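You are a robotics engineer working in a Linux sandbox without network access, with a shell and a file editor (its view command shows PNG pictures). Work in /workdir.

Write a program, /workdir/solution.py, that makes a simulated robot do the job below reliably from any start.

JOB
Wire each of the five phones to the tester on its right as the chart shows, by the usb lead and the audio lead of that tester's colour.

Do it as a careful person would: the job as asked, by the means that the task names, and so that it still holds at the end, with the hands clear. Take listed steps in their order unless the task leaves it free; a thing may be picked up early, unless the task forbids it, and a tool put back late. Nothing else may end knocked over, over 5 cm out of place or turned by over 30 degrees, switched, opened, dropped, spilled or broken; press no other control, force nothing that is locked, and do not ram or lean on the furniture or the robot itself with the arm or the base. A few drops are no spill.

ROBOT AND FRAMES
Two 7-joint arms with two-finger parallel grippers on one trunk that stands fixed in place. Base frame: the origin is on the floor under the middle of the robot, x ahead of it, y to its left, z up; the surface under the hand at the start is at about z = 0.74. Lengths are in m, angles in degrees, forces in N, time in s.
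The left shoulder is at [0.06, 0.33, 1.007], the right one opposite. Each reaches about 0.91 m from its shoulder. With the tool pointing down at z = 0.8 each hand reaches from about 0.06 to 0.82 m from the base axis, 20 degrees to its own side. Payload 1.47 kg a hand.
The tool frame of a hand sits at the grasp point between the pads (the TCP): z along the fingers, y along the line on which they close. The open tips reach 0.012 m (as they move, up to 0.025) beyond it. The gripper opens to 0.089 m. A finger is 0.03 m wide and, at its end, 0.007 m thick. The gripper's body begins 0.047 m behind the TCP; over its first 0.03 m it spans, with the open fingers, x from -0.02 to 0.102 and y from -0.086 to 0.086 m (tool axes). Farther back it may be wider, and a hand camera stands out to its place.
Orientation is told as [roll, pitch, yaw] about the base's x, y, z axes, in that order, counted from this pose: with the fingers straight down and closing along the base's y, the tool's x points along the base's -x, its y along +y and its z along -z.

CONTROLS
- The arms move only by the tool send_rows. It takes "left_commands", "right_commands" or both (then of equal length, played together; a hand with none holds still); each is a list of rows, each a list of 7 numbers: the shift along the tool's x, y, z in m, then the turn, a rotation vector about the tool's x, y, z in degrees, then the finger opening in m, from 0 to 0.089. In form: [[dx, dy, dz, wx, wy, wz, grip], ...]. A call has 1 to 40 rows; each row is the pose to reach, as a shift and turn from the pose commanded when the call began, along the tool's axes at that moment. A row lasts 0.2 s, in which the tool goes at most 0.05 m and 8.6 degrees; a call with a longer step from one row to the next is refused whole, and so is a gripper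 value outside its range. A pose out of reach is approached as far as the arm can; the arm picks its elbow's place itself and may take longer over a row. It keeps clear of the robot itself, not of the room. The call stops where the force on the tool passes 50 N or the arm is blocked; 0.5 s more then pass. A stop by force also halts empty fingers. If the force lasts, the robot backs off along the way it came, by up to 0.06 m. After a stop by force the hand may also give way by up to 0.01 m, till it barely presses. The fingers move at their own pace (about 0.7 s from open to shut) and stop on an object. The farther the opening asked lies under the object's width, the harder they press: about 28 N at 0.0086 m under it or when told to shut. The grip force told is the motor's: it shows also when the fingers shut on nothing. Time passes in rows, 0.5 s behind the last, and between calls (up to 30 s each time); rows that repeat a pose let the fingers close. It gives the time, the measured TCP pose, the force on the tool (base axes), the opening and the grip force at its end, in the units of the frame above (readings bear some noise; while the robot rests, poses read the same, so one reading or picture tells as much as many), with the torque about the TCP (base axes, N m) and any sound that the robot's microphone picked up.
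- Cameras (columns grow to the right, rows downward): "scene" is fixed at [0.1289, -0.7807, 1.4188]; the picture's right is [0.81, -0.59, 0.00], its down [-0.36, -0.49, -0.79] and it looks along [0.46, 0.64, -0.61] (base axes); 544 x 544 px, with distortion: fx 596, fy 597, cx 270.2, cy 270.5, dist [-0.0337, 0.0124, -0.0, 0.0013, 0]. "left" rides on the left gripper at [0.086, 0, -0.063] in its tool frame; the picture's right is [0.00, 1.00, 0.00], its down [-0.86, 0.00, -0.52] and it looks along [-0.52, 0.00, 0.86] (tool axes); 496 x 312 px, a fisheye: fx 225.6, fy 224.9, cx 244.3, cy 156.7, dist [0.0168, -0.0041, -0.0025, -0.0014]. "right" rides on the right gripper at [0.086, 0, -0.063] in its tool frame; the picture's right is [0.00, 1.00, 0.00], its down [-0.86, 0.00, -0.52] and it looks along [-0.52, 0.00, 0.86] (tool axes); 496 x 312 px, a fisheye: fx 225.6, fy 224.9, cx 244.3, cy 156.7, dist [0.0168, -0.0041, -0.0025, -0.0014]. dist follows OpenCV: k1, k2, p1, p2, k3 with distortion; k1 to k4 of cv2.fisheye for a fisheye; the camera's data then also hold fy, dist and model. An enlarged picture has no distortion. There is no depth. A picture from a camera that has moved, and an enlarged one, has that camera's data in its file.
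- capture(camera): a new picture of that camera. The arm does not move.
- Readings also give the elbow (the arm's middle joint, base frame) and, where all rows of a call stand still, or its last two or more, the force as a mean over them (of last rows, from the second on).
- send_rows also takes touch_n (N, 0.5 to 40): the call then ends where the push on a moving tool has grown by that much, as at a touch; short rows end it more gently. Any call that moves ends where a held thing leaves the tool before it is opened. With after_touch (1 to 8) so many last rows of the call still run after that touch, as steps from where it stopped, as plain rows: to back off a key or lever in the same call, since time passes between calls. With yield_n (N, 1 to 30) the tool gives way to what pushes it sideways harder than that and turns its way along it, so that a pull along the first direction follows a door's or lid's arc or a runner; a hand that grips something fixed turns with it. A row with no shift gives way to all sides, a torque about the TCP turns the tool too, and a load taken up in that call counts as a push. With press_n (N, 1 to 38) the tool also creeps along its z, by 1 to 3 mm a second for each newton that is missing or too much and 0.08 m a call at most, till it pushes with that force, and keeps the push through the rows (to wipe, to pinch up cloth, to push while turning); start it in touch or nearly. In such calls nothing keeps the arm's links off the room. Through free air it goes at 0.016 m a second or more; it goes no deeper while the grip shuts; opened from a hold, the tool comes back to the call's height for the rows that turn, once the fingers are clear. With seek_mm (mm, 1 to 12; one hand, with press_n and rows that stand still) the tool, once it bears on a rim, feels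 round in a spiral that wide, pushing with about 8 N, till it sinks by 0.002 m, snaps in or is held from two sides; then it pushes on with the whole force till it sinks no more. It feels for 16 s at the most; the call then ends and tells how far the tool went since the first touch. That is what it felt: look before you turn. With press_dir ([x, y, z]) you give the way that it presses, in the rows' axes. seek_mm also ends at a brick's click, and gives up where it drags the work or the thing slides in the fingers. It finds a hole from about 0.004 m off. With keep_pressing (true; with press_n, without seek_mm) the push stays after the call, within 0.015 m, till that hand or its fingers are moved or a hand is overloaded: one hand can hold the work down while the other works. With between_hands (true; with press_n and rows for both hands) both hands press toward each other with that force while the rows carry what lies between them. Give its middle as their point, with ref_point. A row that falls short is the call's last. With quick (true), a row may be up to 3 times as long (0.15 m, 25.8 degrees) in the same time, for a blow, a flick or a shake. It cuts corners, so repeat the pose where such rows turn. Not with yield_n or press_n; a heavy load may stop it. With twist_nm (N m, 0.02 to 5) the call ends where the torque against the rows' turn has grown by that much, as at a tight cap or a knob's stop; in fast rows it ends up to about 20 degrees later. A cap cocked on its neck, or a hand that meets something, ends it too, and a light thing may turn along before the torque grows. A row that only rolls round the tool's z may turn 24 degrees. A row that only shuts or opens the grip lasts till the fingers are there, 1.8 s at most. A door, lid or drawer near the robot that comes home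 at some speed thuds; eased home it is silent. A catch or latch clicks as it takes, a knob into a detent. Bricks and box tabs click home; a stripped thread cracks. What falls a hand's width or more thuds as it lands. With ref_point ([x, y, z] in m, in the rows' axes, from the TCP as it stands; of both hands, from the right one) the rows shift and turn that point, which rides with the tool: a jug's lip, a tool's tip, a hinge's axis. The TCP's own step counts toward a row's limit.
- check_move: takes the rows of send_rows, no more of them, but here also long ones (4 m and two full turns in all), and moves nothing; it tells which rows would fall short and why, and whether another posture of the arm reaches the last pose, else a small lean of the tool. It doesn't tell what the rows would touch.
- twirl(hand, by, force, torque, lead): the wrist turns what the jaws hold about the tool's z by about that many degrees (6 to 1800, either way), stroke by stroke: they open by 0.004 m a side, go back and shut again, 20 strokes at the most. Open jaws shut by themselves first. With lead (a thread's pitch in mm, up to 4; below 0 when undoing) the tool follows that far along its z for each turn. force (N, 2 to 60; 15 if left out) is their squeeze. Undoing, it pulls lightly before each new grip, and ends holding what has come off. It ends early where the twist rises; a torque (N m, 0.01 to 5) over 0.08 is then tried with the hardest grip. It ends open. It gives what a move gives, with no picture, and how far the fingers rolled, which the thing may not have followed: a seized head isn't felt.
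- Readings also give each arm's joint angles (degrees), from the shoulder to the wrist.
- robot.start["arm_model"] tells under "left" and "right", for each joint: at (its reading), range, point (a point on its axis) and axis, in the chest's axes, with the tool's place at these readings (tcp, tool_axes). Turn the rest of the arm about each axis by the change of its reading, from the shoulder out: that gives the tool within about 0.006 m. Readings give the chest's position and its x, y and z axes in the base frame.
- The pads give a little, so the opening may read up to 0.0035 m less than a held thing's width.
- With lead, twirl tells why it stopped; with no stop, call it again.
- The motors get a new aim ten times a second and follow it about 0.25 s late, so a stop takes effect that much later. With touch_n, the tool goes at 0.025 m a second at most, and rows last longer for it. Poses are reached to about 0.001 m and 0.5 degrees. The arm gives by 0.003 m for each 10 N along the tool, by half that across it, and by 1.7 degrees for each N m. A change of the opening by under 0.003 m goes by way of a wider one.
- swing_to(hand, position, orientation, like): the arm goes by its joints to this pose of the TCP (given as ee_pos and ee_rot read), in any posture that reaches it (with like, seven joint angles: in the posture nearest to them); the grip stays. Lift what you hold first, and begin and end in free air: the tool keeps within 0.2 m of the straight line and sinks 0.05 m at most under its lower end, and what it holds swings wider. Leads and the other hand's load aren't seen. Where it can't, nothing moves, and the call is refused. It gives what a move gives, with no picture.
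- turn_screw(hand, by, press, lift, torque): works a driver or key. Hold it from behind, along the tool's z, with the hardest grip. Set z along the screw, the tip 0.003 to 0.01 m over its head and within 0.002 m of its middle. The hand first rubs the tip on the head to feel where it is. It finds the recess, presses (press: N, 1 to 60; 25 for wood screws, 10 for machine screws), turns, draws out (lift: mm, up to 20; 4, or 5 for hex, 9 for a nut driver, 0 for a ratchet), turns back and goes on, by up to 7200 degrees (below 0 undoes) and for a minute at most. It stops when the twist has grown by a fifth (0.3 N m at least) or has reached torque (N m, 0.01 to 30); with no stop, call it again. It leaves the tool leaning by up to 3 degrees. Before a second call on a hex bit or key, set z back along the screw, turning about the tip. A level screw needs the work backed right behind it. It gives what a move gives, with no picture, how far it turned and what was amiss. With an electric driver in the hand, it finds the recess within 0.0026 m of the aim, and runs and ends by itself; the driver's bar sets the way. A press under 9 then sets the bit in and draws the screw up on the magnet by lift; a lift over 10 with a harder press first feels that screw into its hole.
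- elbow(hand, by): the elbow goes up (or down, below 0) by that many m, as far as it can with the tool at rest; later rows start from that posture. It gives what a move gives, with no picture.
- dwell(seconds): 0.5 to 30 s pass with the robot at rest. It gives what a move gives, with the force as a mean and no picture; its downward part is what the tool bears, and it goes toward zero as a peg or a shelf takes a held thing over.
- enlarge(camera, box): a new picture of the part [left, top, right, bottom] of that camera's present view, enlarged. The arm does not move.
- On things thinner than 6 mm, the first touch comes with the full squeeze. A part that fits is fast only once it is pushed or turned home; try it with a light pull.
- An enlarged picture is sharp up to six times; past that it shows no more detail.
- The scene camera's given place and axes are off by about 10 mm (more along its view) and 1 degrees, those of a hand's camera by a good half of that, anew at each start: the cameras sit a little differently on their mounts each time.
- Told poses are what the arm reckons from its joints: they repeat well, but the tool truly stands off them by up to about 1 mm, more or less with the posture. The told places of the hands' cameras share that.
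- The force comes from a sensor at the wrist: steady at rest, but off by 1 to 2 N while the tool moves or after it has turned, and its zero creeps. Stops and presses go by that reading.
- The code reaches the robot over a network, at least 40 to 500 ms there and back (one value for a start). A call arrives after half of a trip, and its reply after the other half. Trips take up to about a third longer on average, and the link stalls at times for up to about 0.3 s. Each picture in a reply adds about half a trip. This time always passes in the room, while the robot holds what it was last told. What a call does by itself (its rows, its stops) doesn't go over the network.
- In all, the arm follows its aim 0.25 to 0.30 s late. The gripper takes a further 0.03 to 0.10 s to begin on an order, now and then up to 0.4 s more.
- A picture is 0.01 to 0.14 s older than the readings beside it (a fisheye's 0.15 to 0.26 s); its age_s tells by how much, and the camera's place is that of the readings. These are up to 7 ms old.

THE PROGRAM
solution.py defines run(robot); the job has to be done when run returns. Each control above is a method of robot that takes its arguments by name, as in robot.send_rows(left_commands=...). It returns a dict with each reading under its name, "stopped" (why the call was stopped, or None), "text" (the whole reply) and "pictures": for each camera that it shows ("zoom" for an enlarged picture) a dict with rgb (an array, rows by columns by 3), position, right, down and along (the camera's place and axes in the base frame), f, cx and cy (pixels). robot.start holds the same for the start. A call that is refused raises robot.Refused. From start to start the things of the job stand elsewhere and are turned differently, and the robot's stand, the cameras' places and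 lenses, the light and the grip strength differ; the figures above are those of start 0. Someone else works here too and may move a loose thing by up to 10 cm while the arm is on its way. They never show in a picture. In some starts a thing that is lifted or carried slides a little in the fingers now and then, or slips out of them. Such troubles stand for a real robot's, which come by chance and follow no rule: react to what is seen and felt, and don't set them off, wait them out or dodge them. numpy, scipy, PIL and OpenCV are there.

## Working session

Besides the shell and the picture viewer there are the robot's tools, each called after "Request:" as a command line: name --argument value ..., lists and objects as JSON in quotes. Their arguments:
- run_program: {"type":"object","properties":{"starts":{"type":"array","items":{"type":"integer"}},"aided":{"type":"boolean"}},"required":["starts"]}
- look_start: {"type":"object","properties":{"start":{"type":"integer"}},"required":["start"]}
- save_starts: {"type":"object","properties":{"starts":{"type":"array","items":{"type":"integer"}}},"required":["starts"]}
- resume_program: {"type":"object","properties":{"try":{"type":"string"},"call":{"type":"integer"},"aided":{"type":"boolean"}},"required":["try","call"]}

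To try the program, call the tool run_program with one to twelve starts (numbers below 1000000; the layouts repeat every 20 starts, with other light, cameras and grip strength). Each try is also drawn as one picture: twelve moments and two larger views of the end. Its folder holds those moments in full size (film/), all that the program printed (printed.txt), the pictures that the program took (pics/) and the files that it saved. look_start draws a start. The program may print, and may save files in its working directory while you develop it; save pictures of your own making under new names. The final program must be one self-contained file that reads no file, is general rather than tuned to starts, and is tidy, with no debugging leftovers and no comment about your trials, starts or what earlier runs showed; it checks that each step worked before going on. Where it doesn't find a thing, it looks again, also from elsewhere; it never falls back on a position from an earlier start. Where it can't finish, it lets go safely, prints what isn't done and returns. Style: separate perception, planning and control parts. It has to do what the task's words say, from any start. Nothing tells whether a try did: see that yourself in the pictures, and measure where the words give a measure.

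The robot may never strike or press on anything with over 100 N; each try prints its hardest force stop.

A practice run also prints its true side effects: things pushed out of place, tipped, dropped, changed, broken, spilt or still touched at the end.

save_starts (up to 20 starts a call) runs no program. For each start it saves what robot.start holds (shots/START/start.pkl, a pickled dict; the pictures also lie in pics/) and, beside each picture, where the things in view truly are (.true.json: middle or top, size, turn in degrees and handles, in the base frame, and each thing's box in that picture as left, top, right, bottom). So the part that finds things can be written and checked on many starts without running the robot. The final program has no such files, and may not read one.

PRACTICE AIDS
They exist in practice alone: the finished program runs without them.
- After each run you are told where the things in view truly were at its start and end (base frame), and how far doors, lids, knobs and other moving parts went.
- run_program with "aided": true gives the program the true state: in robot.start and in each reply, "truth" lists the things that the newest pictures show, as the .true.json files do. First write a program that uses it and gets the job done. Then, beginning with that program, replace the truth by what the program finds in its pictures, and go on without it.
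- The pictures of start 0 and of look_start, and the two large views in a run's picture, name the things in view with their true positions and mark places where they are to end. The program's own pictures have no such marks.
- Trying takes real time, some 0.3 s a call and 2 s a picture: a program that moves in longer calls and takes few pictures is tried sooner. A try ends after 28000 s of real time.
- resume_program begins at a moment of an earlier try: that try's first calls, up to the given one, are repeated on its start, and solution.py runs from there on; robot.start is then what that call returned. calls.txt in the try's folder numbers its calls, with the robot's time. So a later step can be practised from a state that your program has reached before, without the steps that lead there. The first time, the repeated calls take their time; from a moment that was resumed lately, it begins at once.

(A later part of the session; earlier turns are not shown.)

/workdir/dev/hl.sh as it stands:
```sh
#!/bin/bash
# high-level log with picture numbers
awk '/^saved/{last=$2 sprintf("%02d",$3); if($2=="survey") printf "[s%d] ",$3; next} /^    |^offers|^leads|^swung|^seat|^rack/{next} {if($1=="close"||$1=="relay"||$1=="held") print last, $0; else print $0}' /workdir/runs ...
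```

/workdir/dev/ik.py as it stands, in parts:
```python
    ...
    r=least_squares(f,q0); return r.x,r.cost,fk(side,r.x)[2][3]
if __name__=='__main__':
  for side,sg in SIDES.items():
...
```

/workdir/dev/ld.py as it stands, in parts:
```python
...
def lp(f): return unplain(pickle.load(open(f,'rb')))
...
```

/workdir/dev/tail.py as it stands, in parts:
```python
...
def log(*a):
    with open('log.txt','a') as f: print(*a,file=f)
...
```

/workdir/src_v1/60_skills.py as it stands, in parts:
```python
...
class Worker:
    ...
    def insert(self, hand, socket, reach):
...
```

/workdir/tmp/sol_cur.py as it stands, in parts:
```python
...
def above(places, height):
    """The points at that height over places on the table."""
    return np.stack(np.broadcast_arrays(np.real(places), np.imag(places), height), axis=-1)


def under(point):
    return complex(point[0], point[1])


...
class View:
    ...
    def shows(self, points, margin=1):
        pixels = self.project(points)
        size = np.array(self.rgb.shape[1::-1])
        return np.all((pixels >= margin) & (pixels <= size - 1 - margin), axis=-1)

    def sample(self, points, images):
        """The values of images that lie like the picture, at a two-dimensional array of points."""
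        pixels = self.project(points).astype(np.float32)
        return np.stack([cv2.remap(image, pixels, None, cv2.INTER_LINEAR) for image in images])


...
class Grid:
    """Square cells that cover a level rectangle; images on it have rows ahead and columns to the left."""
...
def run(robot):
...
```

View /workdir/tmp/a.png

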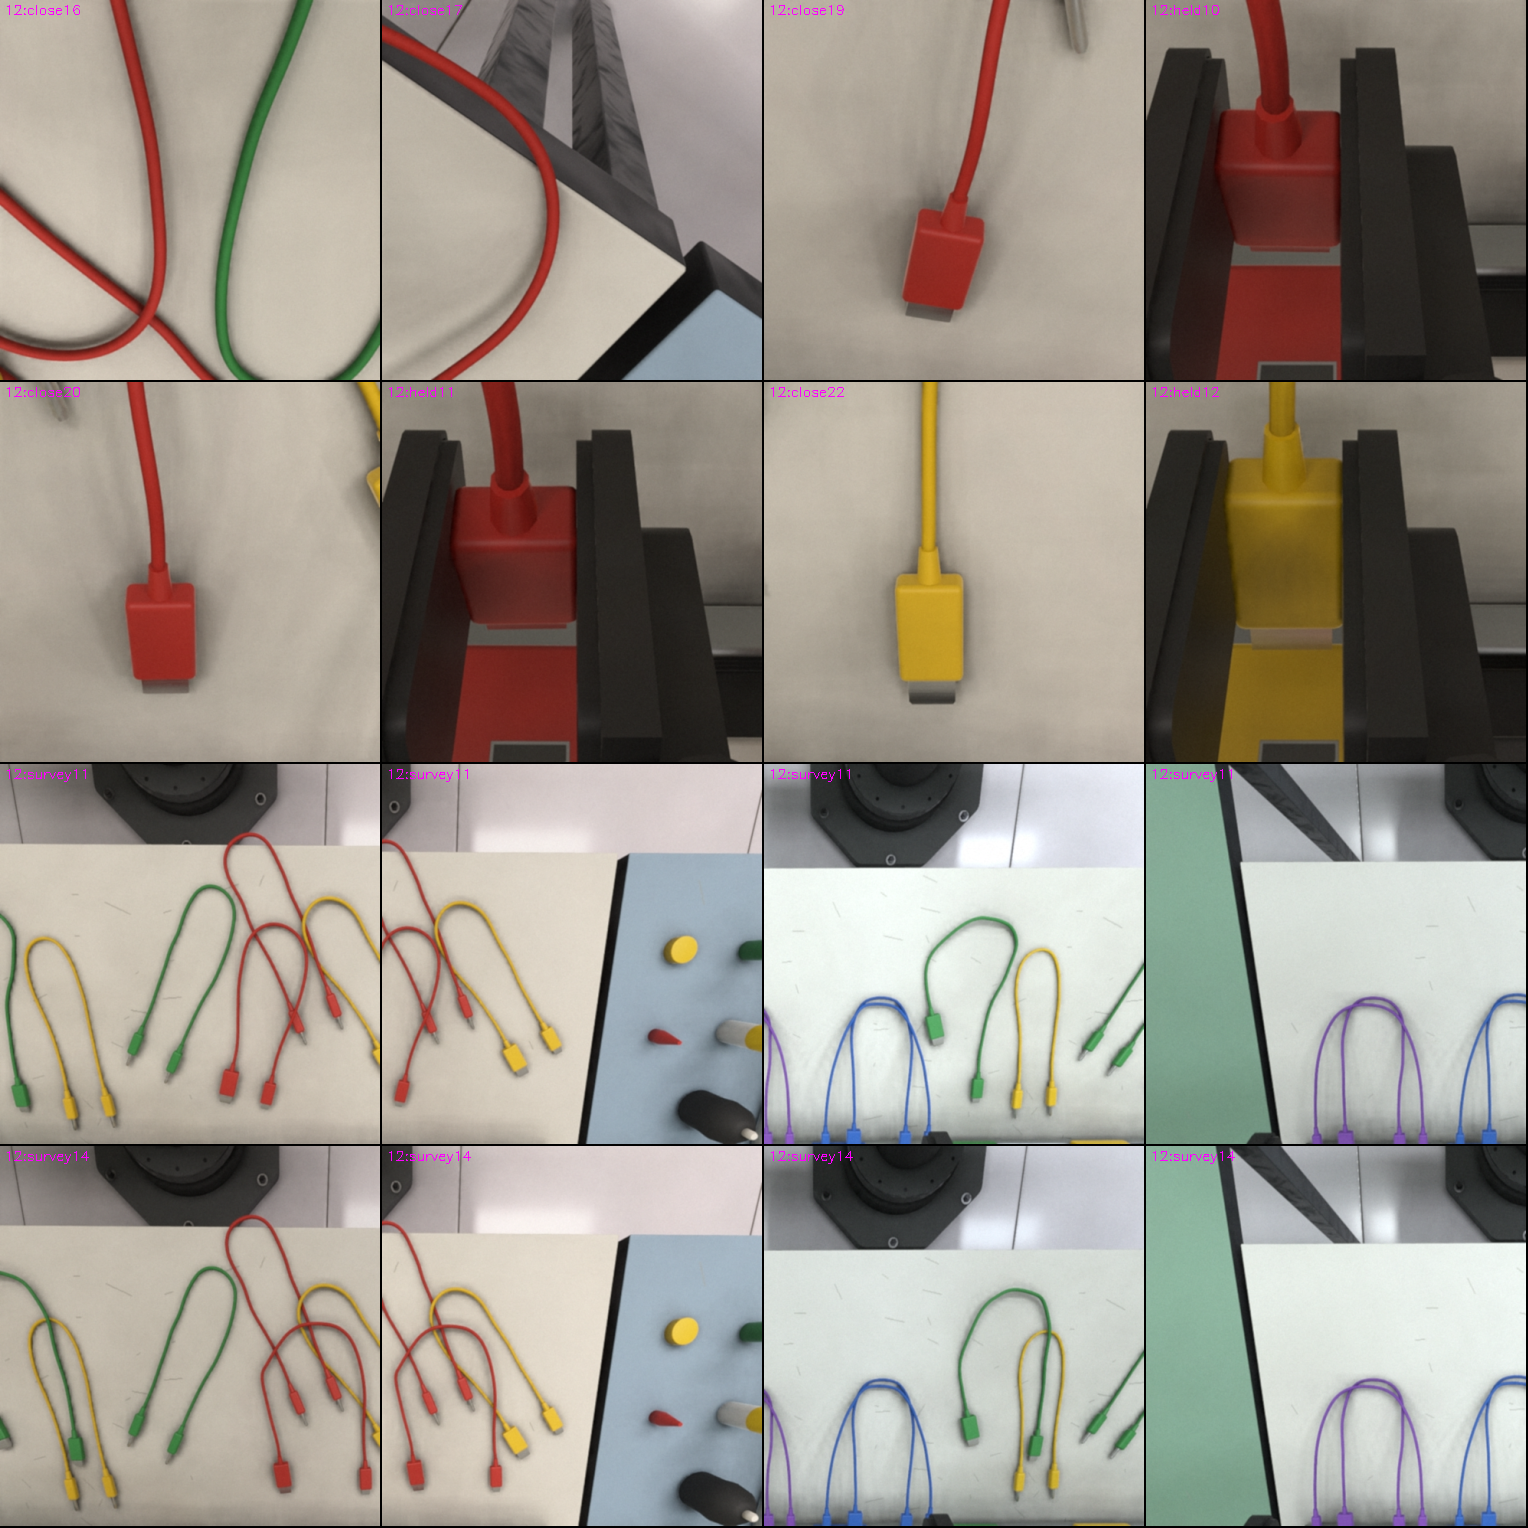

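```bash
cd /workdir; for s in 1 3 7 11 16; do echo "=== $s"; grep '^cal\|^rack' runs/011_start$s/log.txt | cut -c1-330; done; dev/hl.sh 011_start3 170 | grep -v '^cal' | grep -v "^push True" | head -75
```

```text
=== 1
rack (Frame(origin=array([ 0.6629, -0.0555,  0.74  ]), yaw=np.float64(-0.0046439404199487555)), ['red', 'yellow', 'green', 'blue', 'purple'])
cal [(array([ 0.6515, -0.0427,  0.7407]), np.float64(0.01), array([ 0.0027, -0.0063, -0.0003,  0.0098,  0.0091, -0.    ])), (array([ 0.6511, -0.0422,  0.7401]), np.float64(0.01), array([ 0.0001,  0.0014, -0.0024,  0.0049, -0.0012, -0.0016]))]
=== 3
rack (Frame(origin=array([ 0.5536, -0.1489,  0.74  ]), yaw=np.float64(-0.0081450646248995)), ['red', 'yellow', 'green', 'blue', 'purple'])
cal [(array([ 0.552 , -0.1426,  0.7407]), np.float64(0.1), array([ 0.0056, -0.0044,  0.0004, -0.0043,  0.0012, -0.0089])), (array([ 0.5516, -0.1429,  0.7405]), np.float64(0.1), array([-0.0014, -0.0021, -0.0062,  0.0032,  0.0031, -0.0096]))]
=== 7
rack (Frame(origin=array([ 0.6545, -0.0931,  0.74  ]), yaw=np.float64(-0.010219763659184089)), ['red', 'yellow', 'green', 'blue', 'purple'])
cal [(array([ 0.651 , -0.0921,  0.7404]), np.float64(-0.01), array([ 0.0085, -0.0001, -0.0022, -0.001 , -0.0005, -0.0032])), (array([ 0.6517, -0.0923,  0.7403]), np.float64(-0.01), array([-0.0012, -0.0014,  0.0029,  0.0082, -0.0018,  0.0019]))]
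=== 11
rack (Frame(origin=array([ 0.5522, -0.0429,  0.74  ]), yaw=np.float64(-0.011033082304124697)), ['red', 'yellow', 'green', 'blue', 'purple'])
cal [(array([ 0.5519, -0.042 ,  0.7405]), np.float64(-0.05), array([ 0.0058, -0.0024, -0.0011, -0.0007, -0.0039, -0.005 ])), (array([ 0.552 , -0.042 ,  0.7407]), np.float64(-0.05), array([-0.0002, -0.0008,  0.0075,  0.0006,  0.0013,  0.001 ]))]
=== 16
rack (Frame(origin=array([ 0.5491, -0.0973,  0.74  ]), yaw=np.float64(-0.004766943508508481)), ['red', 'yellow', 'green', 'blue', 'purple'])
cal [(array([ 0.551 , -0.0929,  0.7405]), np.float64(-0.04), array([ 0.0006, -0.0033,  0.0005, -0.001 ,  0.0051, -0.008 ])), (array([ 0.5506, -0.093 ,  0.74  ]), np.float64(-0.04), array([-0.0025, -0.0009, -0.0038, -0.0006,  0.001 ,  0.0045]))]
[s1] close01 relay ('purple', 'usb') 2 hang 171 grasp (-251.2,-235.4) -109 last -90 open 15.9 shift (-1.5,0.0) landing (-60.0,-313.1)
[s2] close02 close purple usb tester was (-59.7,-336.6) 12 [('(-59.5,-336.5)', 12, '27.5x15.9 m0.10')]
held01 held purple usb tester reach [18.4 0.0 4.9] plug (0.3,-0.6) yaw 0.1 28.5x16.9 m0.17 mouth [0.0 0.1 -0.1]
close03 close purple usb phone was (-60.1,-260.4) 5 [('(-57.5,-258.4)', 12, '23.9x12.3 m0.11')]
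held02 held purple usb phone reach [17.9 0.0 4.9] plug (0.1,-0.3) yaw 0.7 24.3x13.4 m0.15 mouth [0.0 0.3 -0.0]
[s3] close04 relay ('purple', 'audio') 2 hang 187 grasp (-211.6,-128.2) -89 last -90 open 13.9 shift (-0.5,-2.0) landing (-85.0,-277.0)
[s4] close05 relay ('blue', 'usb') 2 hang 175 grasp (-259.5,-62.0) -90 last -90 open 16.5 shift (-1.0,1.0) landing (-60.0,-155.1)
[s5] close06 close blue usb tester was (-63.8,-188.5) 11 [('(-63.8,-188.0)', 10, '27.5x16.1 m0.11')]
held03 held blue usb tester reach [17.5 0.0 4.8] plug (0.1,-0.3) yaw 0.0 28.4x16.9 m0.18 mouth [0.0 -0.0 -0.0]
close07 close blue usb phone was (-67.3,-107.6) -2 [('(-64.4,-105.0)', 2, '23.9x12.5 m0.11')]
held04 held blue usb phone reach [17.9 0.0 5.1] plug (-0.2,-0.1) yaw 0.8 24.4x13.1 m0.15 mouth [0.0 0.5 0.1]
[s6] close08 relay ('blue', 'audio') 2 hang 175 grasp (-328.2,-426.9) -67 last -90 open 15.4 shift (-1.5,-1.5) landing (-60.0,-113.0)
[s7] close09 close blue audio tester was (-61.7,-146.2) 12 [('(-61.2,-145.7)', 12, '22.6x9.3 m0.13')]
held05 held blue audio tester reach [17.7 0.0 4.9] plug (3.4,-0.1) yaw 1.0 23.2x10.1 m0.19 mouth [0.0 -0.0 -0.3]
close10 close blue audio phone was (-60.4,-62.5) 6 [('(-59.5,-62.3)', 12, '22.9x9.2 m0.12')]
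held06 held blue audio phone reach [17.4 0.0 5.0] plug (0.4,-0.2) yaw 0.6 23.1x9.8 m0.16 mouth [0.0 0.2 -0.1]
[s8] close11 relay ('purple', 'audio') 2 hang 175 grasp (-256.1,-265.1) -104 last -90 open 13.3 shift (-1.5,-0.5) landing (-65.0,-355.0)
[s9] close12 close purple audio phone was (-74.5,-312.2) 5 [('(-74.4,-311.7)', 5, '22.7x9.1 m0.12')]
held07 held purple audio phone reach [17.4 0.0 4.9] plug (-0.1,-0.1) yaw 1.2 23.0x10.0 m0.17 mouth [0.0 0.2 -0.2]
close13 close purple audio tester was (-70.6,-397.6) 4 [('(-67.3,-392.3)', -25, '22.8x8.7 m0.12')]
held08 held purple audio tester reach [17.9 0.0 5.2] plug (0.3,-0.5) yaw 0.1 23.2x10.1 m0.17 mouth [0.0 -0.2 0.0]
[s10] close14 relay ('yellow', 'usb') 2 hang 175 grasp (-229.1,383.6) 79 last 90 open 15.8 shift (0.0,0.5) landing (-50.0,160.9)
[s11] close15 relay ('red', 'usb') 2 hang 175 grasp (-260.7,147.5) 95 last 90 open 15.9 shift (0.0,-1.0) landing (-60.0,357.9)
[s12] close16 close red usb tester was (-55.3,322.4) 2 [('(-54.3,322.6)', 2, '27.6x16.1 m0.10'), ('(-44.4,283.7)', -7, '22.9x9.2 m0.13')]
held09 held red usb tester reach [18.1 0.0 5.1] plug (-0.0,-0.4) yaw 0.3 28.8x16.3 m0.19 mouth [0.0 0.1 0.1]
close17 close red usb phone was (-64.2,411.4) 3 [('(-60.6,411.2)', 21, '23.9x11.9 m0.09')]
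held10 held red usb phone reach [17.5 0.0 5.1] plug (0.2,-0.6) yaw -0.7 24.3x12.6 m0.18 mouth [0.0 0.3 0.0]
[s13] close18 relay ('red', 'audio') 2 hang 179 grasp (-212.6,280.6) 88 last 90 open 15.4 shift (0.5,0.0) landing (-85.0,283.0)
[s14] close19 close red audio phone was (-87.0,319.8) -5 [('(-86.3,320.0)', -6, '22.8x9.2 m0.12')]
held11 held red audio phone reach [16.9 0.0 4.9] plug (0.1,-1.0) yaw -1.8 23.0x9.4 m0.24 mouth [0.0 0.1 0.2]
close20 close red audio tester was (-91.9,237.2) 1 [('(-86.2,239.9)', -30, '22.8x9.1 m0.12')]
held12 held red audio tester reach [17.9 0.0 5.2] plug (1.3,-0.8) yaw -1.6 23.7x9.2 m0.24 mouth [0.0 0.5 0.1]
[s15] close21 relay ('yellow', 'usb') 2 hang 175 grasp (-213.3,170.9) 88 last 90 open 13.3 shift (0.0,0.0) landing (-120.0,205.9)
[s16] close22 relay ('green', 'usb') 2 hang 175 grasp (-291.3,-137.9) -91 last -90 open 15.6 shift (-1.0,1.0) landing (-105.0,-9.1)
SETBACK ('green', 'usb') the fingers did not get just one cable
[s17] close23 relay ('yellow', 'usb') 2 hang 171 grasp (-273.9,207.2) 88 last 90 open 12.4 shift (-0.5,-0.5) landing (-75.0,157.9)
[s18] close24 close yellow usb phone was (-77.1,205.6) 0 [('(-76.9,205.7)', 0, '23.9x12.4 m0.10')]
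held13 held yellow usb phone reach [17.8 0.0 5.2] plug (0.4,-0.8) yaw -1.5 24.6x13.2 m0.19 mouth [0.0 0.3 -0.0]
[s19] close25 relay ('yellow', 'usb') 1 hang 130 grasp (-186.7,153.1) 120 last 180 open 12.4 shift (0.5,1.0) landing (-60.0,220.9)
[s20] close26 relay ('yellow', 'usb') 1 hang 98 grasp (-150.1,188.2) 26 last 0 open 12.0 shift (3.5,3.0) landing (-85.0,217.9)
[s21] close27 relay ('yellow', 'usb') 1 hang 78 grasp (-147.3,208.9) 182 last 180 open 10.6 shift (-1.5,3.0) landing (-105.0,169.9)
[s22] close28 relay ('yellow', 'usb') 1 hang 74 grasp (-153.0,163.0) 191 last 180 open 12.7 shift False landing (-105.0,217.9)
SETBACK ('yellow', 'usb') the lead is no longer where it was
[s23] close29 relay ('green', 'audio') 2 hang 175 grasp (-256.5,84.7) -77 last -90 open 16.1 shift (0.0,-1.5) landing (-105.0,-9.0)
[s24] close30 relay ('yellow', 'usb') 1 hang 94 grasp (-172.1,161.9) 175 last 180 open 11.6 shift False landing (-60.0,136.9)
SETBACK ('yellow', 'usb') the lead is no longer where it was
[s25] close31 relay ('yellow', 'audio') 2 hang 223 grasp (-199.2,-5.7) -181 last -270 open 11.4 shift (-1.0,2.0) landing (-60.0,113.0)
[s26] close32 relay ('green', 'usb') 2 hang 191 grasp (-286.1,-150.6) -45 last -90 open 16.7 shift (-1.0,1.0) landing (-60.0,14.9)
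[s27] close33 relay ('green', 'usb') 2 hang 199 grasp (-235.7,4.1) -66 last -90 open 16.7 shift False landing (-70.0,35.9)
SETBACK ('green', 'usb') the lead is no longer where it was
[s28] close34 relay ('green', 'audio') 2 hang 179 grasp (-282.4,-44.3) -63 last -90 open 13.2 shift (-1.0,1.5) landing (-60.0,39.0)
[s29] close35 close green audio tester was (-65.8,-13.4) -1 [('(-101.8,-41.0)', 0, '26.8x15.5 m0.11'), ('(-65.5,-12.9)', -1, '22.7x9.3 m0.14')]
held14 held green audio tester reach [17.4 0.0 5.1] plug (0.1,-0.2) yaw 0.8 22.9x9.6 m0.20 mouth [0.0 -0.0 0.1]
close36 close green audio phone was (-67.9,87.5) -3 [('(-71.1,41.7)', 2, '23.5x11.9 m0.10'), ('(-63.9,83.9)', 22, '22.7x8.4 m0.11')]
held15 held green audio phone reach [17.6 0.0 4.9] plug (1.1,-0.3) yaw 0.9 23.1x9.4 m0.23 mouth [0.0 -0.0 0.1]
[s30] close37 relay ('yellow', 'audio') 2 hang 179 grasp (-254.1,158.9) -155 last -90 open 14.9 shift (-0.5,-1.0) landing (-90.0,113.0)
[s31] close38 relay ('green', 'usb') 2 hang 175 grasp (-240.3,46.1) -108 last -90 open 14.0 shift (0.0,-2.0) landing (-55.0,53.9)
[s32] close39 close yellow audio phone was (-93.6,159.9) 5 [('(-92.9,160.3)', 5, '22.9x9.4 m0.13')]
held16 held yellow audio phone reach [17.2 0.0 5.2] plug (0.9,-1.0) yaw -2.1 23.4x9.6 m0.19 mouth [0.0 0.3 0.1]
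close40 close yellow audio tester was (-119.9,71.8) 52 [('(-117.5,72.0)', 33, '22.7x9.5 m0.18')]
SETBACK ('yellow', 'audio') the plug lay on its side
[s33] close41 close yellow audio tester was (-112.1,60.8) 13 [('(-109.3,63.8)', 6, '21.3x8.8 m0.20')]
SETBACK ('yellow', 'audio') the plug cannot be taken as it lies
[s34] close42 close green usb tester was (-67.6,13.3) -7 [('(-66.4,13.3)', -6, '27.3x15.7 m0.10')]
held17 held green usb tester reach [17.7 0.0 4.8] plug (-0.2,-0.1) yaw 0.1 28.5x16.4 m0.15 mouth [0.0 0.2 -0.0]
close43 close green usb phone was (-53.1,89.8) -13 [('(-47.9,85.8)', 11, '23.4x11.6 m0.09')]
held18 held green usb phone reach [18.3 0.0 5.0] plug (0.2,-0.6) yaw 0.3 23.7x12.6 m0.21 mouth [0.0 0.1 0.1]
[s35] close44 relay ('yellow', 'audio') 1 hang 74 grasp (-163.6,77.3) -70 last 0 open 11.0 shift (2.0,-2.5) landing (-60.0,152.0)
[s36] close45 close yellow audio tester was (-70.6,145.3) 36 [('(-68.7,148.6)', 25, '18.7x9.9 m0.22')]
SETBACK ('yellow', 'audio') the fingers did not get the plug
[s37] close46 close yellow audio tester was (-70.8,144.5) 35 [('(-68.4,148.2)', 24, '18.8x9.8 m0.23')]
SETBACK ('yellow', 'audio') the fingers did not get the plug
[s38] close47 relay ('yellow', 'usb') 1 hang 62 grasp (-135.3,172.3) -143 last -180 open 15.2 shift (-8.0,-2.5) landing (-60.0,103.9)
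[s39] close48 relay ('yellow', 'usb') 1 hang 106 grasp (-98.7,66.4) -164 last -180 open 13.8 shift False landing (-105.0,145.9)
SETBACK ('yellow', 'usb') the lead is no longer where it was
```

```bash
cd /workdir; cat > dev/sv.py <<'E'
# usage: sv.py run n1 n2 ...  : top-down true-colour mosaics of surveys
import sys; sys.path.insert(0,'dev')
from ld import *
def mosaic(views,hw=0.56,cell=0.0014,u0=-0.36,u1=0.02):
    g=Grid(complex(u0,-hw),complex(u1,hw),cell); out=np.zeros((*g.shape,3),np.uint8); near=np.full(g.shape,9.)
    for v in views:
        P=above(g.places,0.002); im=np.moveaxis(v.sample(P,[cv2.GaussianBlur(v.rgb,(0,0),0.5)[...,i].copy() for i in range(3)]),0,-1)
        d=np.abs(g.places.imag-v.position[1])+1e-3*np.abs(g.places.imag-under(v.position+0.35*v.axes[:,2]).imag); b=v.shows(P)&(d<near); out[b]=im[b]; near[b]=d[b]
    return out[::-1,::-1].copy()
if __name__=='__main__':
    ims=[]; run=None
    for n in sys.argv[1:]:
        if 'start' in n: run=n; continue
        d=lp(f'runs/{run}/survey{int(n):02d}.pkl'); im=mosaic(d[0]); cv2.putText(im,run[9:]+':s'+n,(4,im.shape[0]-6),0,0.5,(255,0,255),1); ims.append(np.pad(im,((0,3),(0,3),(0,0))))
    while len(ims)%2: ims.append(ims[0]*0)
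    cv2.imwrite('tmp/a.png',np.vstack([np.hstack(ims[i:i+2]) for i in range(0,len(ims),2)])[:,:,::-1])
E
python3 dev/sv.py 011_start3 1 4 11 15 16 18 19 20 21 22
```

```text
(no output)
```

View /workdir/tmp/a.png

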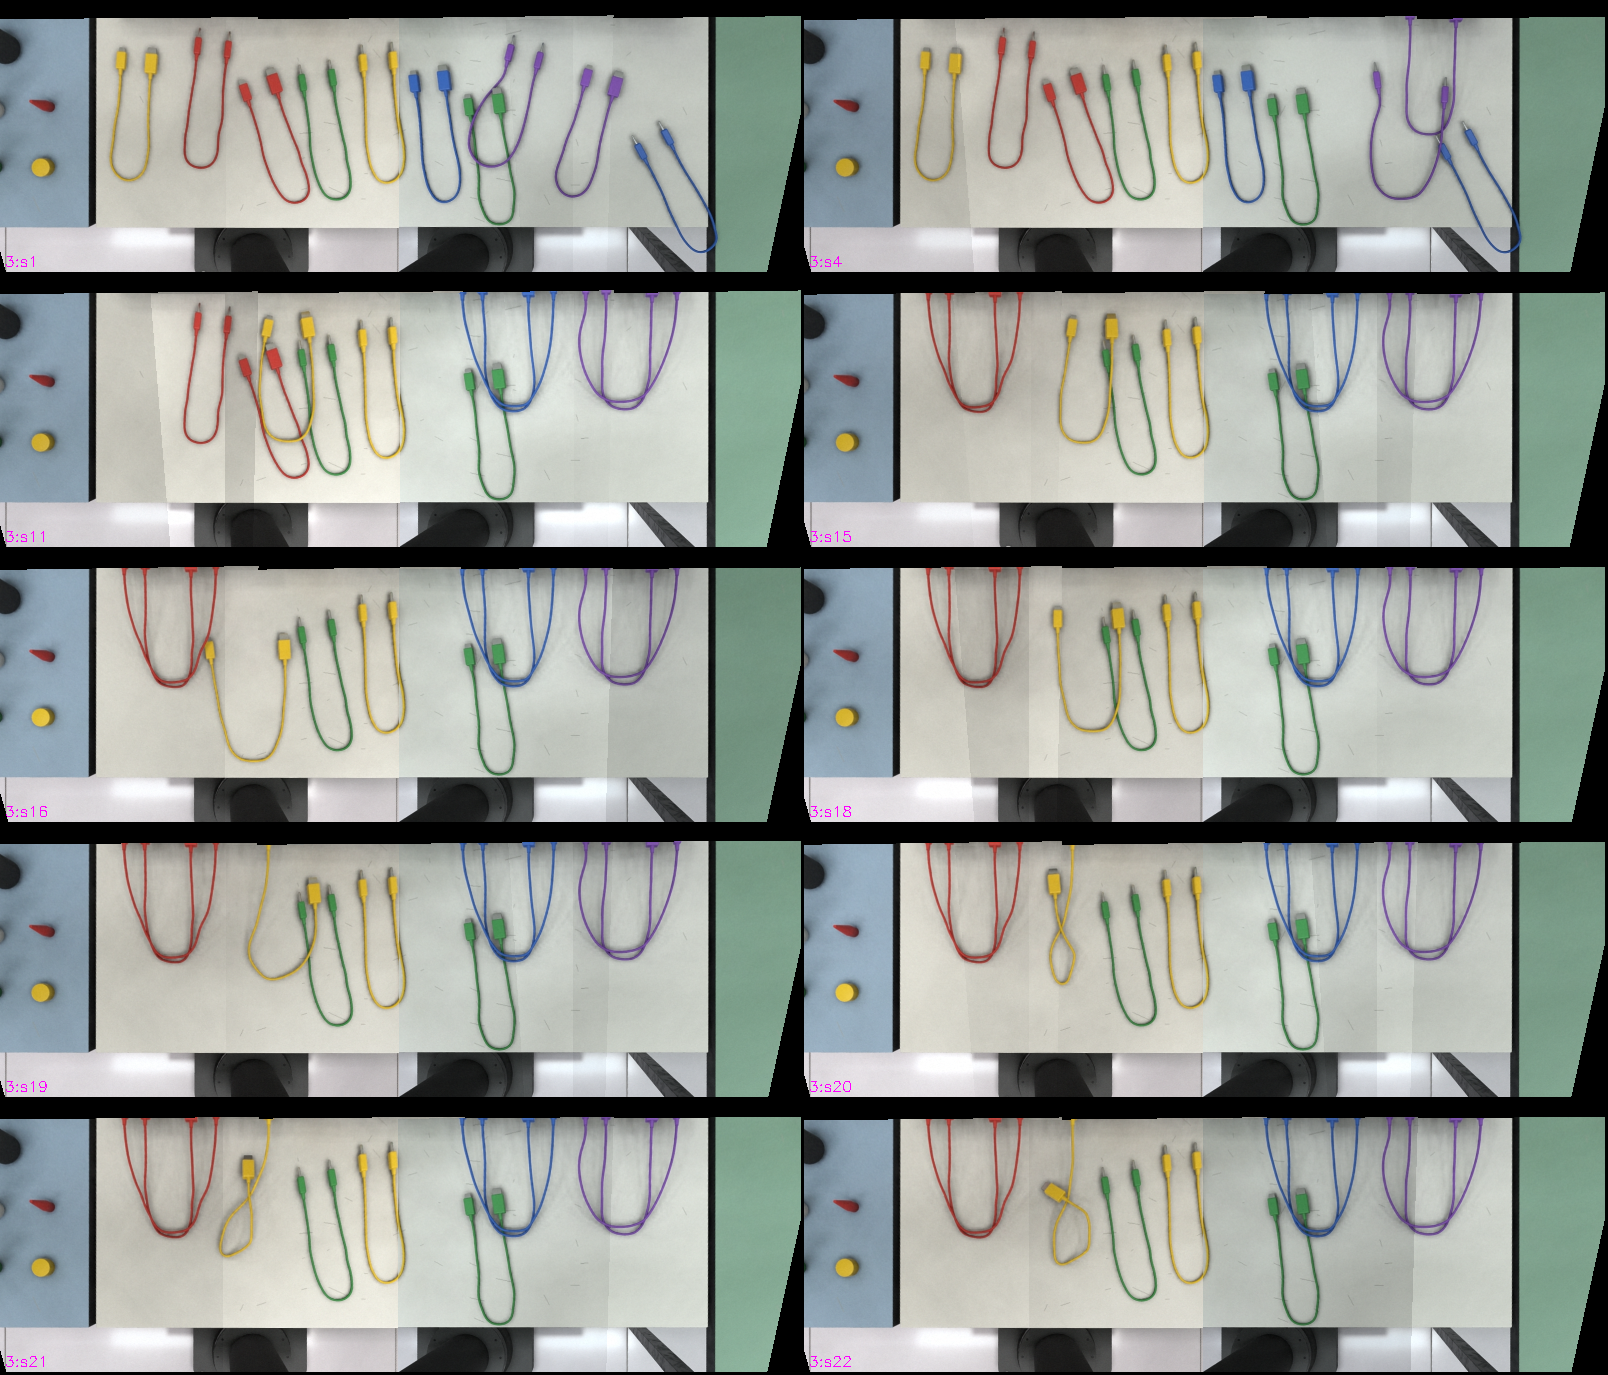

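```bash
cd /workdir; cat > dev/an.py <<'E'
# compact story of a run: one token per step
import sys,re
for run in sys.argv[1:]:
    out=[]; last=''
    for l in open(f'/workdir/runs/{run}/log.txt'):
        l=l.strip()
        if l.startswith('saved'):
            p=l.split(); last=p[1][0]+p[2]
            if p[1]=='survey': out.append('\n s'+p[2]+':')
        elif l.startswith('relay'):
            m=re.match(r"relay \('(\w+)', '(\w+)'\) (\d) hang (\d+).*landing (\S+)",l); out.append(f'R{m[3]} {m[1][0]}{m[2][0]} {last} h{m[4]} {m[5]}')
        elif l.startswith('close'):
            m=re.match(r"close (\w+) (\w+) lead into the (\w+)",l); out.append(f'P {m[1][0]}{m[2][0]}{m[3][0]} {last}')
        elif l.startswith('held'):
            m=re.search(r"plug (\S+) yaw (\S+) (\S+)x",l); out.append(f'{last}{m[1]}L{m[3]}')
        elif l.startswith('push') or l.startswith('seek'):
            p=l.split(); out.append('ok' if p[1]=='True' and p[0]=='push' else f'{p[0].upper()}-{p[1]}{p[2]}]')
        elif l.startswith('SETBACK'): out.append('!!'+l.split(') ')[1][4:])
    print('==',run,' '.join(out))
E
python3 dev/an.py 011_start1 | head -34;  python3 dev/an.py 011_start7 | head -28; python3 dev/an.py 011_start11 | head -36; python3 dev/an.py 011_start16 | head -32
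```

```text
== 011_start1 
 s1: R2 bu c1 h175 (-60.0,-224.1) 
 s2: R2 gu c2 h175 (-60.0,-48.1) 
 s3: P gup c3 h1(-0.4,-0.6)L23.8 ok P gut c4 h2(-0.0,-0.7)L28.5 ok 
 s4: R2 bu c5 h207 (-60.0,-152.1) 
 s5: R2 bu c6 h175 (-60.0,-119.1) 
 s6: P but c7 h3(0.4,-0.6)L28.4 ok P bup c8 h4(0.2,-0.6)L24.3 ok 
 s7: R2 ba c9 h183 (-60.0,-194.0) 
 s8: R2 ba c10 h199 (-65.0,-113.0) 
 s9: R2 ba c11 h171 (-85.0,-107.0) !!lead is no longer where it was 
 s10: R2 pu c12 h219 (-60.0,-313.1) 
 s11: R2 pu c13 h167 (-60.0,-337.1) !!lead is no longer where it was 
 s12: R2 ru c14 h175 (-55.0,390.9) 
 s13: R2 ga c15 h179 (-95.0,-36.0) 
 s14: R2 yu c16 h171 (-60.0,160.9) 
 s15: P yut c17 h5(0.5,-0.7)L29.1 ok P yup c18 h6(0.2,-0.6)L24.7 ok 
 s16: R2 ya c19 h175 (-85.0,197.0) 
 s17: P yat c20 h7(-0.0,-0.8)L23.6 ok P yap c21 h8(0.6,-0.7)L23.5 ok 
 s18: R2 pu c22 h183 (-60.0,-337.1) 
 s19: R2 pu c23 h179 (-60.0,-289.1) 
 s20: P put c24 h9(-0.5,-0.8)L28.1 ok 
 s21: R1 pu c25 h74 (-85.0,-313.1) 
 s22: R1 pu c26 h74 (-85.0,-289.1) !!lead is no longer where it was 
 s23: R2 pa c27 h175 (-60.0,-349.0) 
 s24: P pap c28 h10(1.8,-0.8)L21.6 PUSH-False[-4.4] SEEK-False[-3.6] !!plug did not go in 
 s25: P pap c29 h11(2.4,-0.7)L18.9 PUSH-False[-10.7] SEEK-False[-4.9] !!plug did not go in 
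 s26: R2 ga c30 h195 (-115.0,-39.0) 
 s27: R2 ba c31 h175 (-85.0,-188.0) !!lead is no longer where it was 
 s28: R2 ga c32 h179 (-80.0,-36.0) 
 s29: P gat c33 h12(-0.1,-1.0)L22.9 ok 
 s30: R1 ga c34 h138 (-100.0,-18.0) !!lead is no longer where it was 
 s31: R2 ra c35 h211 (-60.0,349.0) 
 s32: R2 ru c36 h191 (-90.0,276.9) 
 s33: P rat c37 h13(-0.4,-0.9)L23.3 ok P rap c38 h14(0.3,-0.7)L23.3 ok 
== 011_start7 
 s1: R2 bu c1 h175 (-55.0,-125.1) 
 s2: P but c2 h1(-0.2,0.7)L28.6 ok P bup c3 h2(-0.4,0.8)L24.1 ok 
 s3: R2 gu c4 h175 (-105.0,-45.1) 
 s4: P gup c5 h3(-0.8,0.8)L23.8 ok P gut c6 h4(0.5,1.0)L28.6 ok 
 s5: R2 pu c7 h171 (-85.0,-346.1) 
 s6: R2 pu c8 h175 (-120.0,-343.1) 
 s7: R2 ba c9 h179 (-85.0,-110.0) 
 s8: R2 pu c10 h179 (-60.0,-313.1) 
 s9: P put c11 h5(-0.7,0.7)L28.3 ok P pup c12 h6(0.0,0.7)L24.1 ok 
 s10: R2 ba c13 h175 (-60.0,-113.0) 
 s11: P bat c14 h7(0.7,1.2)L23.3 ok P bap c15 h8(-1.1,0.8)L23.1 ok 
 s12: R2 pa c16 h179 (-75.0,-355.0) 
 s13: P pap c17 h9(0.4,0.9)L22.9 ok P pat c18 h10(0.3,0.8)L23.0 ok 
 s14: R2 ru c19 h251 (-60.0,261.9) 
 s15: R2 ru c20 h187 (-80.0,264.9) 
 s16: R2 ga c21 h179 (-115.0,-36.0) !!fingers did not get just one cable 
 s17: R2 ru c22 h191 (-55.0,249.9) 
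 s18: P rup c23 h11(0.2,-0.5)L24.5 ok 
 s19: P rut c24 !!fingers did not get the plug 
 s20: P rut c25 !!fingers did not get the plug 
 s21: R2 ra c26 h175 (-60.0,259.0) 
 s22: R2 yu c27 h207 (-60.0,232.9) 
 s23: R2 ya c28 h175 (-55.0,230.0) 
 s24: P yat c29 h12(0.4,-1.6)L23.0 ok P yap c30 h13(0.3,-1.6)L22.3 PUSH-False[-3.3] SEEK-False[-2.2] !!plug did not go in 
 s25: P yap c31 h14(-0.3,-1.0)L23.6 ok 
 s26: R2 ra c32 h187 (-60.0,349.0) 
 s27: R2 yu c33 h199 (-50.0,223.9) 
== 011_start11 
 s1: R2 pu c1 h175 (-55.0,-241.1) 
 s2: R2 ru c2 h175 (-95.0,390.9) 
 s3: P rut c3 h1(1.2,0.1)L27.3 ok P rup c4 h2(-0.7,-0.0)L23.9 ok 
 s4: R2 ra c5 h175 (-85.0,283.0) 
 s5: P rap c6 h3(1.5,-0.5)L21.4 PUSH-False[-12.7] SEEK-False[-5.5] !!plug did not go in 
 s6: P rap c7 h4(1.3,-0.4)L22.0 PUSH-False[-4.5] SEEK-False[-4.2] !!plug did not go in 
 s7: R2 yu c8 h171 (-105.0,145.9) !!fingers met something on the way down 
 s8: R2 gu c9 h175 (-55.0,65.9) 
 s9: R2 bu c10 h175 (-60.0,-110.1) 
 s10: P but c11 h5(-0.1,1.4)L28.6 ok P bup c12 h6(0.8,1.2)L24.5 ok 
 s11: R2 ba c13 h175 (-70.0,-113.0) 
 s12: P bat c14 !!plug cannot be taken as it lies 
 s13: P bat c15 !!plug cannot be taken as it lies 
 s14: R2 pu c16 h183 (-60.0,-313.1) 
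 s15: P put c17 h7(0.0,1.0)L28.7 ok P pup c18 !!plug cannot be taken as it lies 
 s16: R1 pu c19 h74 (-60.0,-289.1) 
 s17: P pup c20 h8(-0.2,1.3)L23.5 ok 
 s18: R2 pa c21 h179 (-85.0,-277.0) 
 s19: P pat c22 h9(0.7,0.9)L22.7 ok P pap c23 h10(1.0,1.4)L22.9 ok 
 s20: R2 ba c24 h175 (-85.0,-191.0) 
 s21: R2 ba c25 h175 (-90.0,-110.0) 
 s22: P bap c26 h11(0.9,1.1)L23.1 ok 
 s23: P bat c27 h12(2.2,1.2)L23.4 ok 
 s24: R2 gu c28 h179 (-120.0,-60.1) 
 s25: R2 gu c29 h175 (-55.0,-21.1) 
 s26: P gut c30 h13(0.2,1.0)L28.4 ok 
 s27: R1 gu c31 h62 (-80.0,-54.1) 
 s28: R1 gu c32 h74 (-55.0,-57.1) !!lead is no longer where it was 
 s29: R2 ya c33 h175 (-60.0,95.0) 
 s30: R2 ga c34 h179 (-80.0,54.0) 
 s31: P yap c35 h14(0.2,-0.2)L23.4 ok P yat c36 h15(0.6,-0.4)L23.5 ok 
 s32: R2 ra c37 h179 (-80.0,361.0) 
 s33: P rat c38 h16(1.4,-0.5)L22.6 ok P rap c39 h17(-0.6,-0.4)L23.2 ok 
 s34: R2 yu c40 h187 (-90.0,196.9) !!fingers met something on the way down 
 s35: R2 yu c41 h191 (-90.0,196.9) !!fingers met something on the way down 
== 011_start16 
 s1: R2 pu c1 h171 (-60.0,-331.1) !!fingers met something on the way down 
 s2: R2 ru c2 h175 (-55.0,273.9) 
 s3: R2 yu c3 h183 (-55.0,223.9) 
 s4: R2 ru c4 h175 (-60.0,363.9) 
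 s5: P rut c5 h1(0.9,-0.6)L28.9 ok P rup c6 h2(-0.7,-0.0)L24.0 ok 
 s6: R2 ra c7 h175 (-80.0,361.0) 
 s7: P yut c8 h3(0.1,-0.0)L28.9 ok P yup c9 h4(0.3,-0.2)L24.6 ok 
 s8: P rat c10 h5(-0.1,-0.6)L23.0 ok P rap c11 h6(-0.1,-0.3)L23.2 ok 
 s9: R2 pu c12 h191 (-60.0,-334.1) !!fingers met something on the way down 
 s10: R2 ya c13 h183 (-105.0,200.0) 
 s11: R2 gu c14 h175 (-110.0,-9.1) 
 s12: R2 bu c15 h199 (-60.0,-140.1) 
 s13: R2 gu c16 h175 (-60.0,8.9) 
 s14: P gut c17 h7(-0.3,-0.5)L28.4 ok P gup c18 h8(0.1,-0.4)L24.0 ok 
 s15: P but c19 h9(0.5,-0.6)L28.6 ok P bup c20 !!plug cannot be taken as it lies 
 s16: R1 bu c21 h74 (-80.0,-152.1) 
 s17: P bup c22 h10(1.4,-0.5)L23.2 ok 
 s18: R2 ba c23 h175 (-75.0,-113.0) !!fingers met something on the way down 
 s19: R2 pa c24 h179 (-60.0,-304.0) 
 s20: P pat c25 h11(0.9,-0.3)L21.5 PUSH-False[-11.0] SEEK-False[-3.7] !!plug did not go in 
 s21: P pat c26 h12(0.5,-0.5)L23.2 ok P pap c27 h13(0.7,0.3)L23.2 ok 
 s22: R2 ba c28 h191 (-85.0,-191.0) !!fingers met something on the way down 
 s23: R2 ya c29 h179 (-85.0,200.0) 
 s24: R2 ga c30 h179 (-105.0,-39.0) 
 s25: P yat c31 h14(1.3,-0.4)L23.4 ok P yap c32 h15(1.2,-0.2)L23.6 ok 
 s26: R2 ga c33 h175 (-90.0,-39.0) 
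 s27: P gap c34 h16(0.7,-0.1)L22.9 ok P gat c35 h17(0.2,-0.4)L23.0 ok 
 s28: R2 pu c36 h191 (-80.0,-271.1) !!fingers met something on the way down 
 s29: R2 ba c37 h191 (-85.0,-191.0) 
 s30: R2 ba c38 h175 (-95.0,-113.0) 
 s31: P bat c39 h18(0.8,0.2)L23.0 ok P bap c40 h19(1.8,-0.6)L23.5 ok 
```

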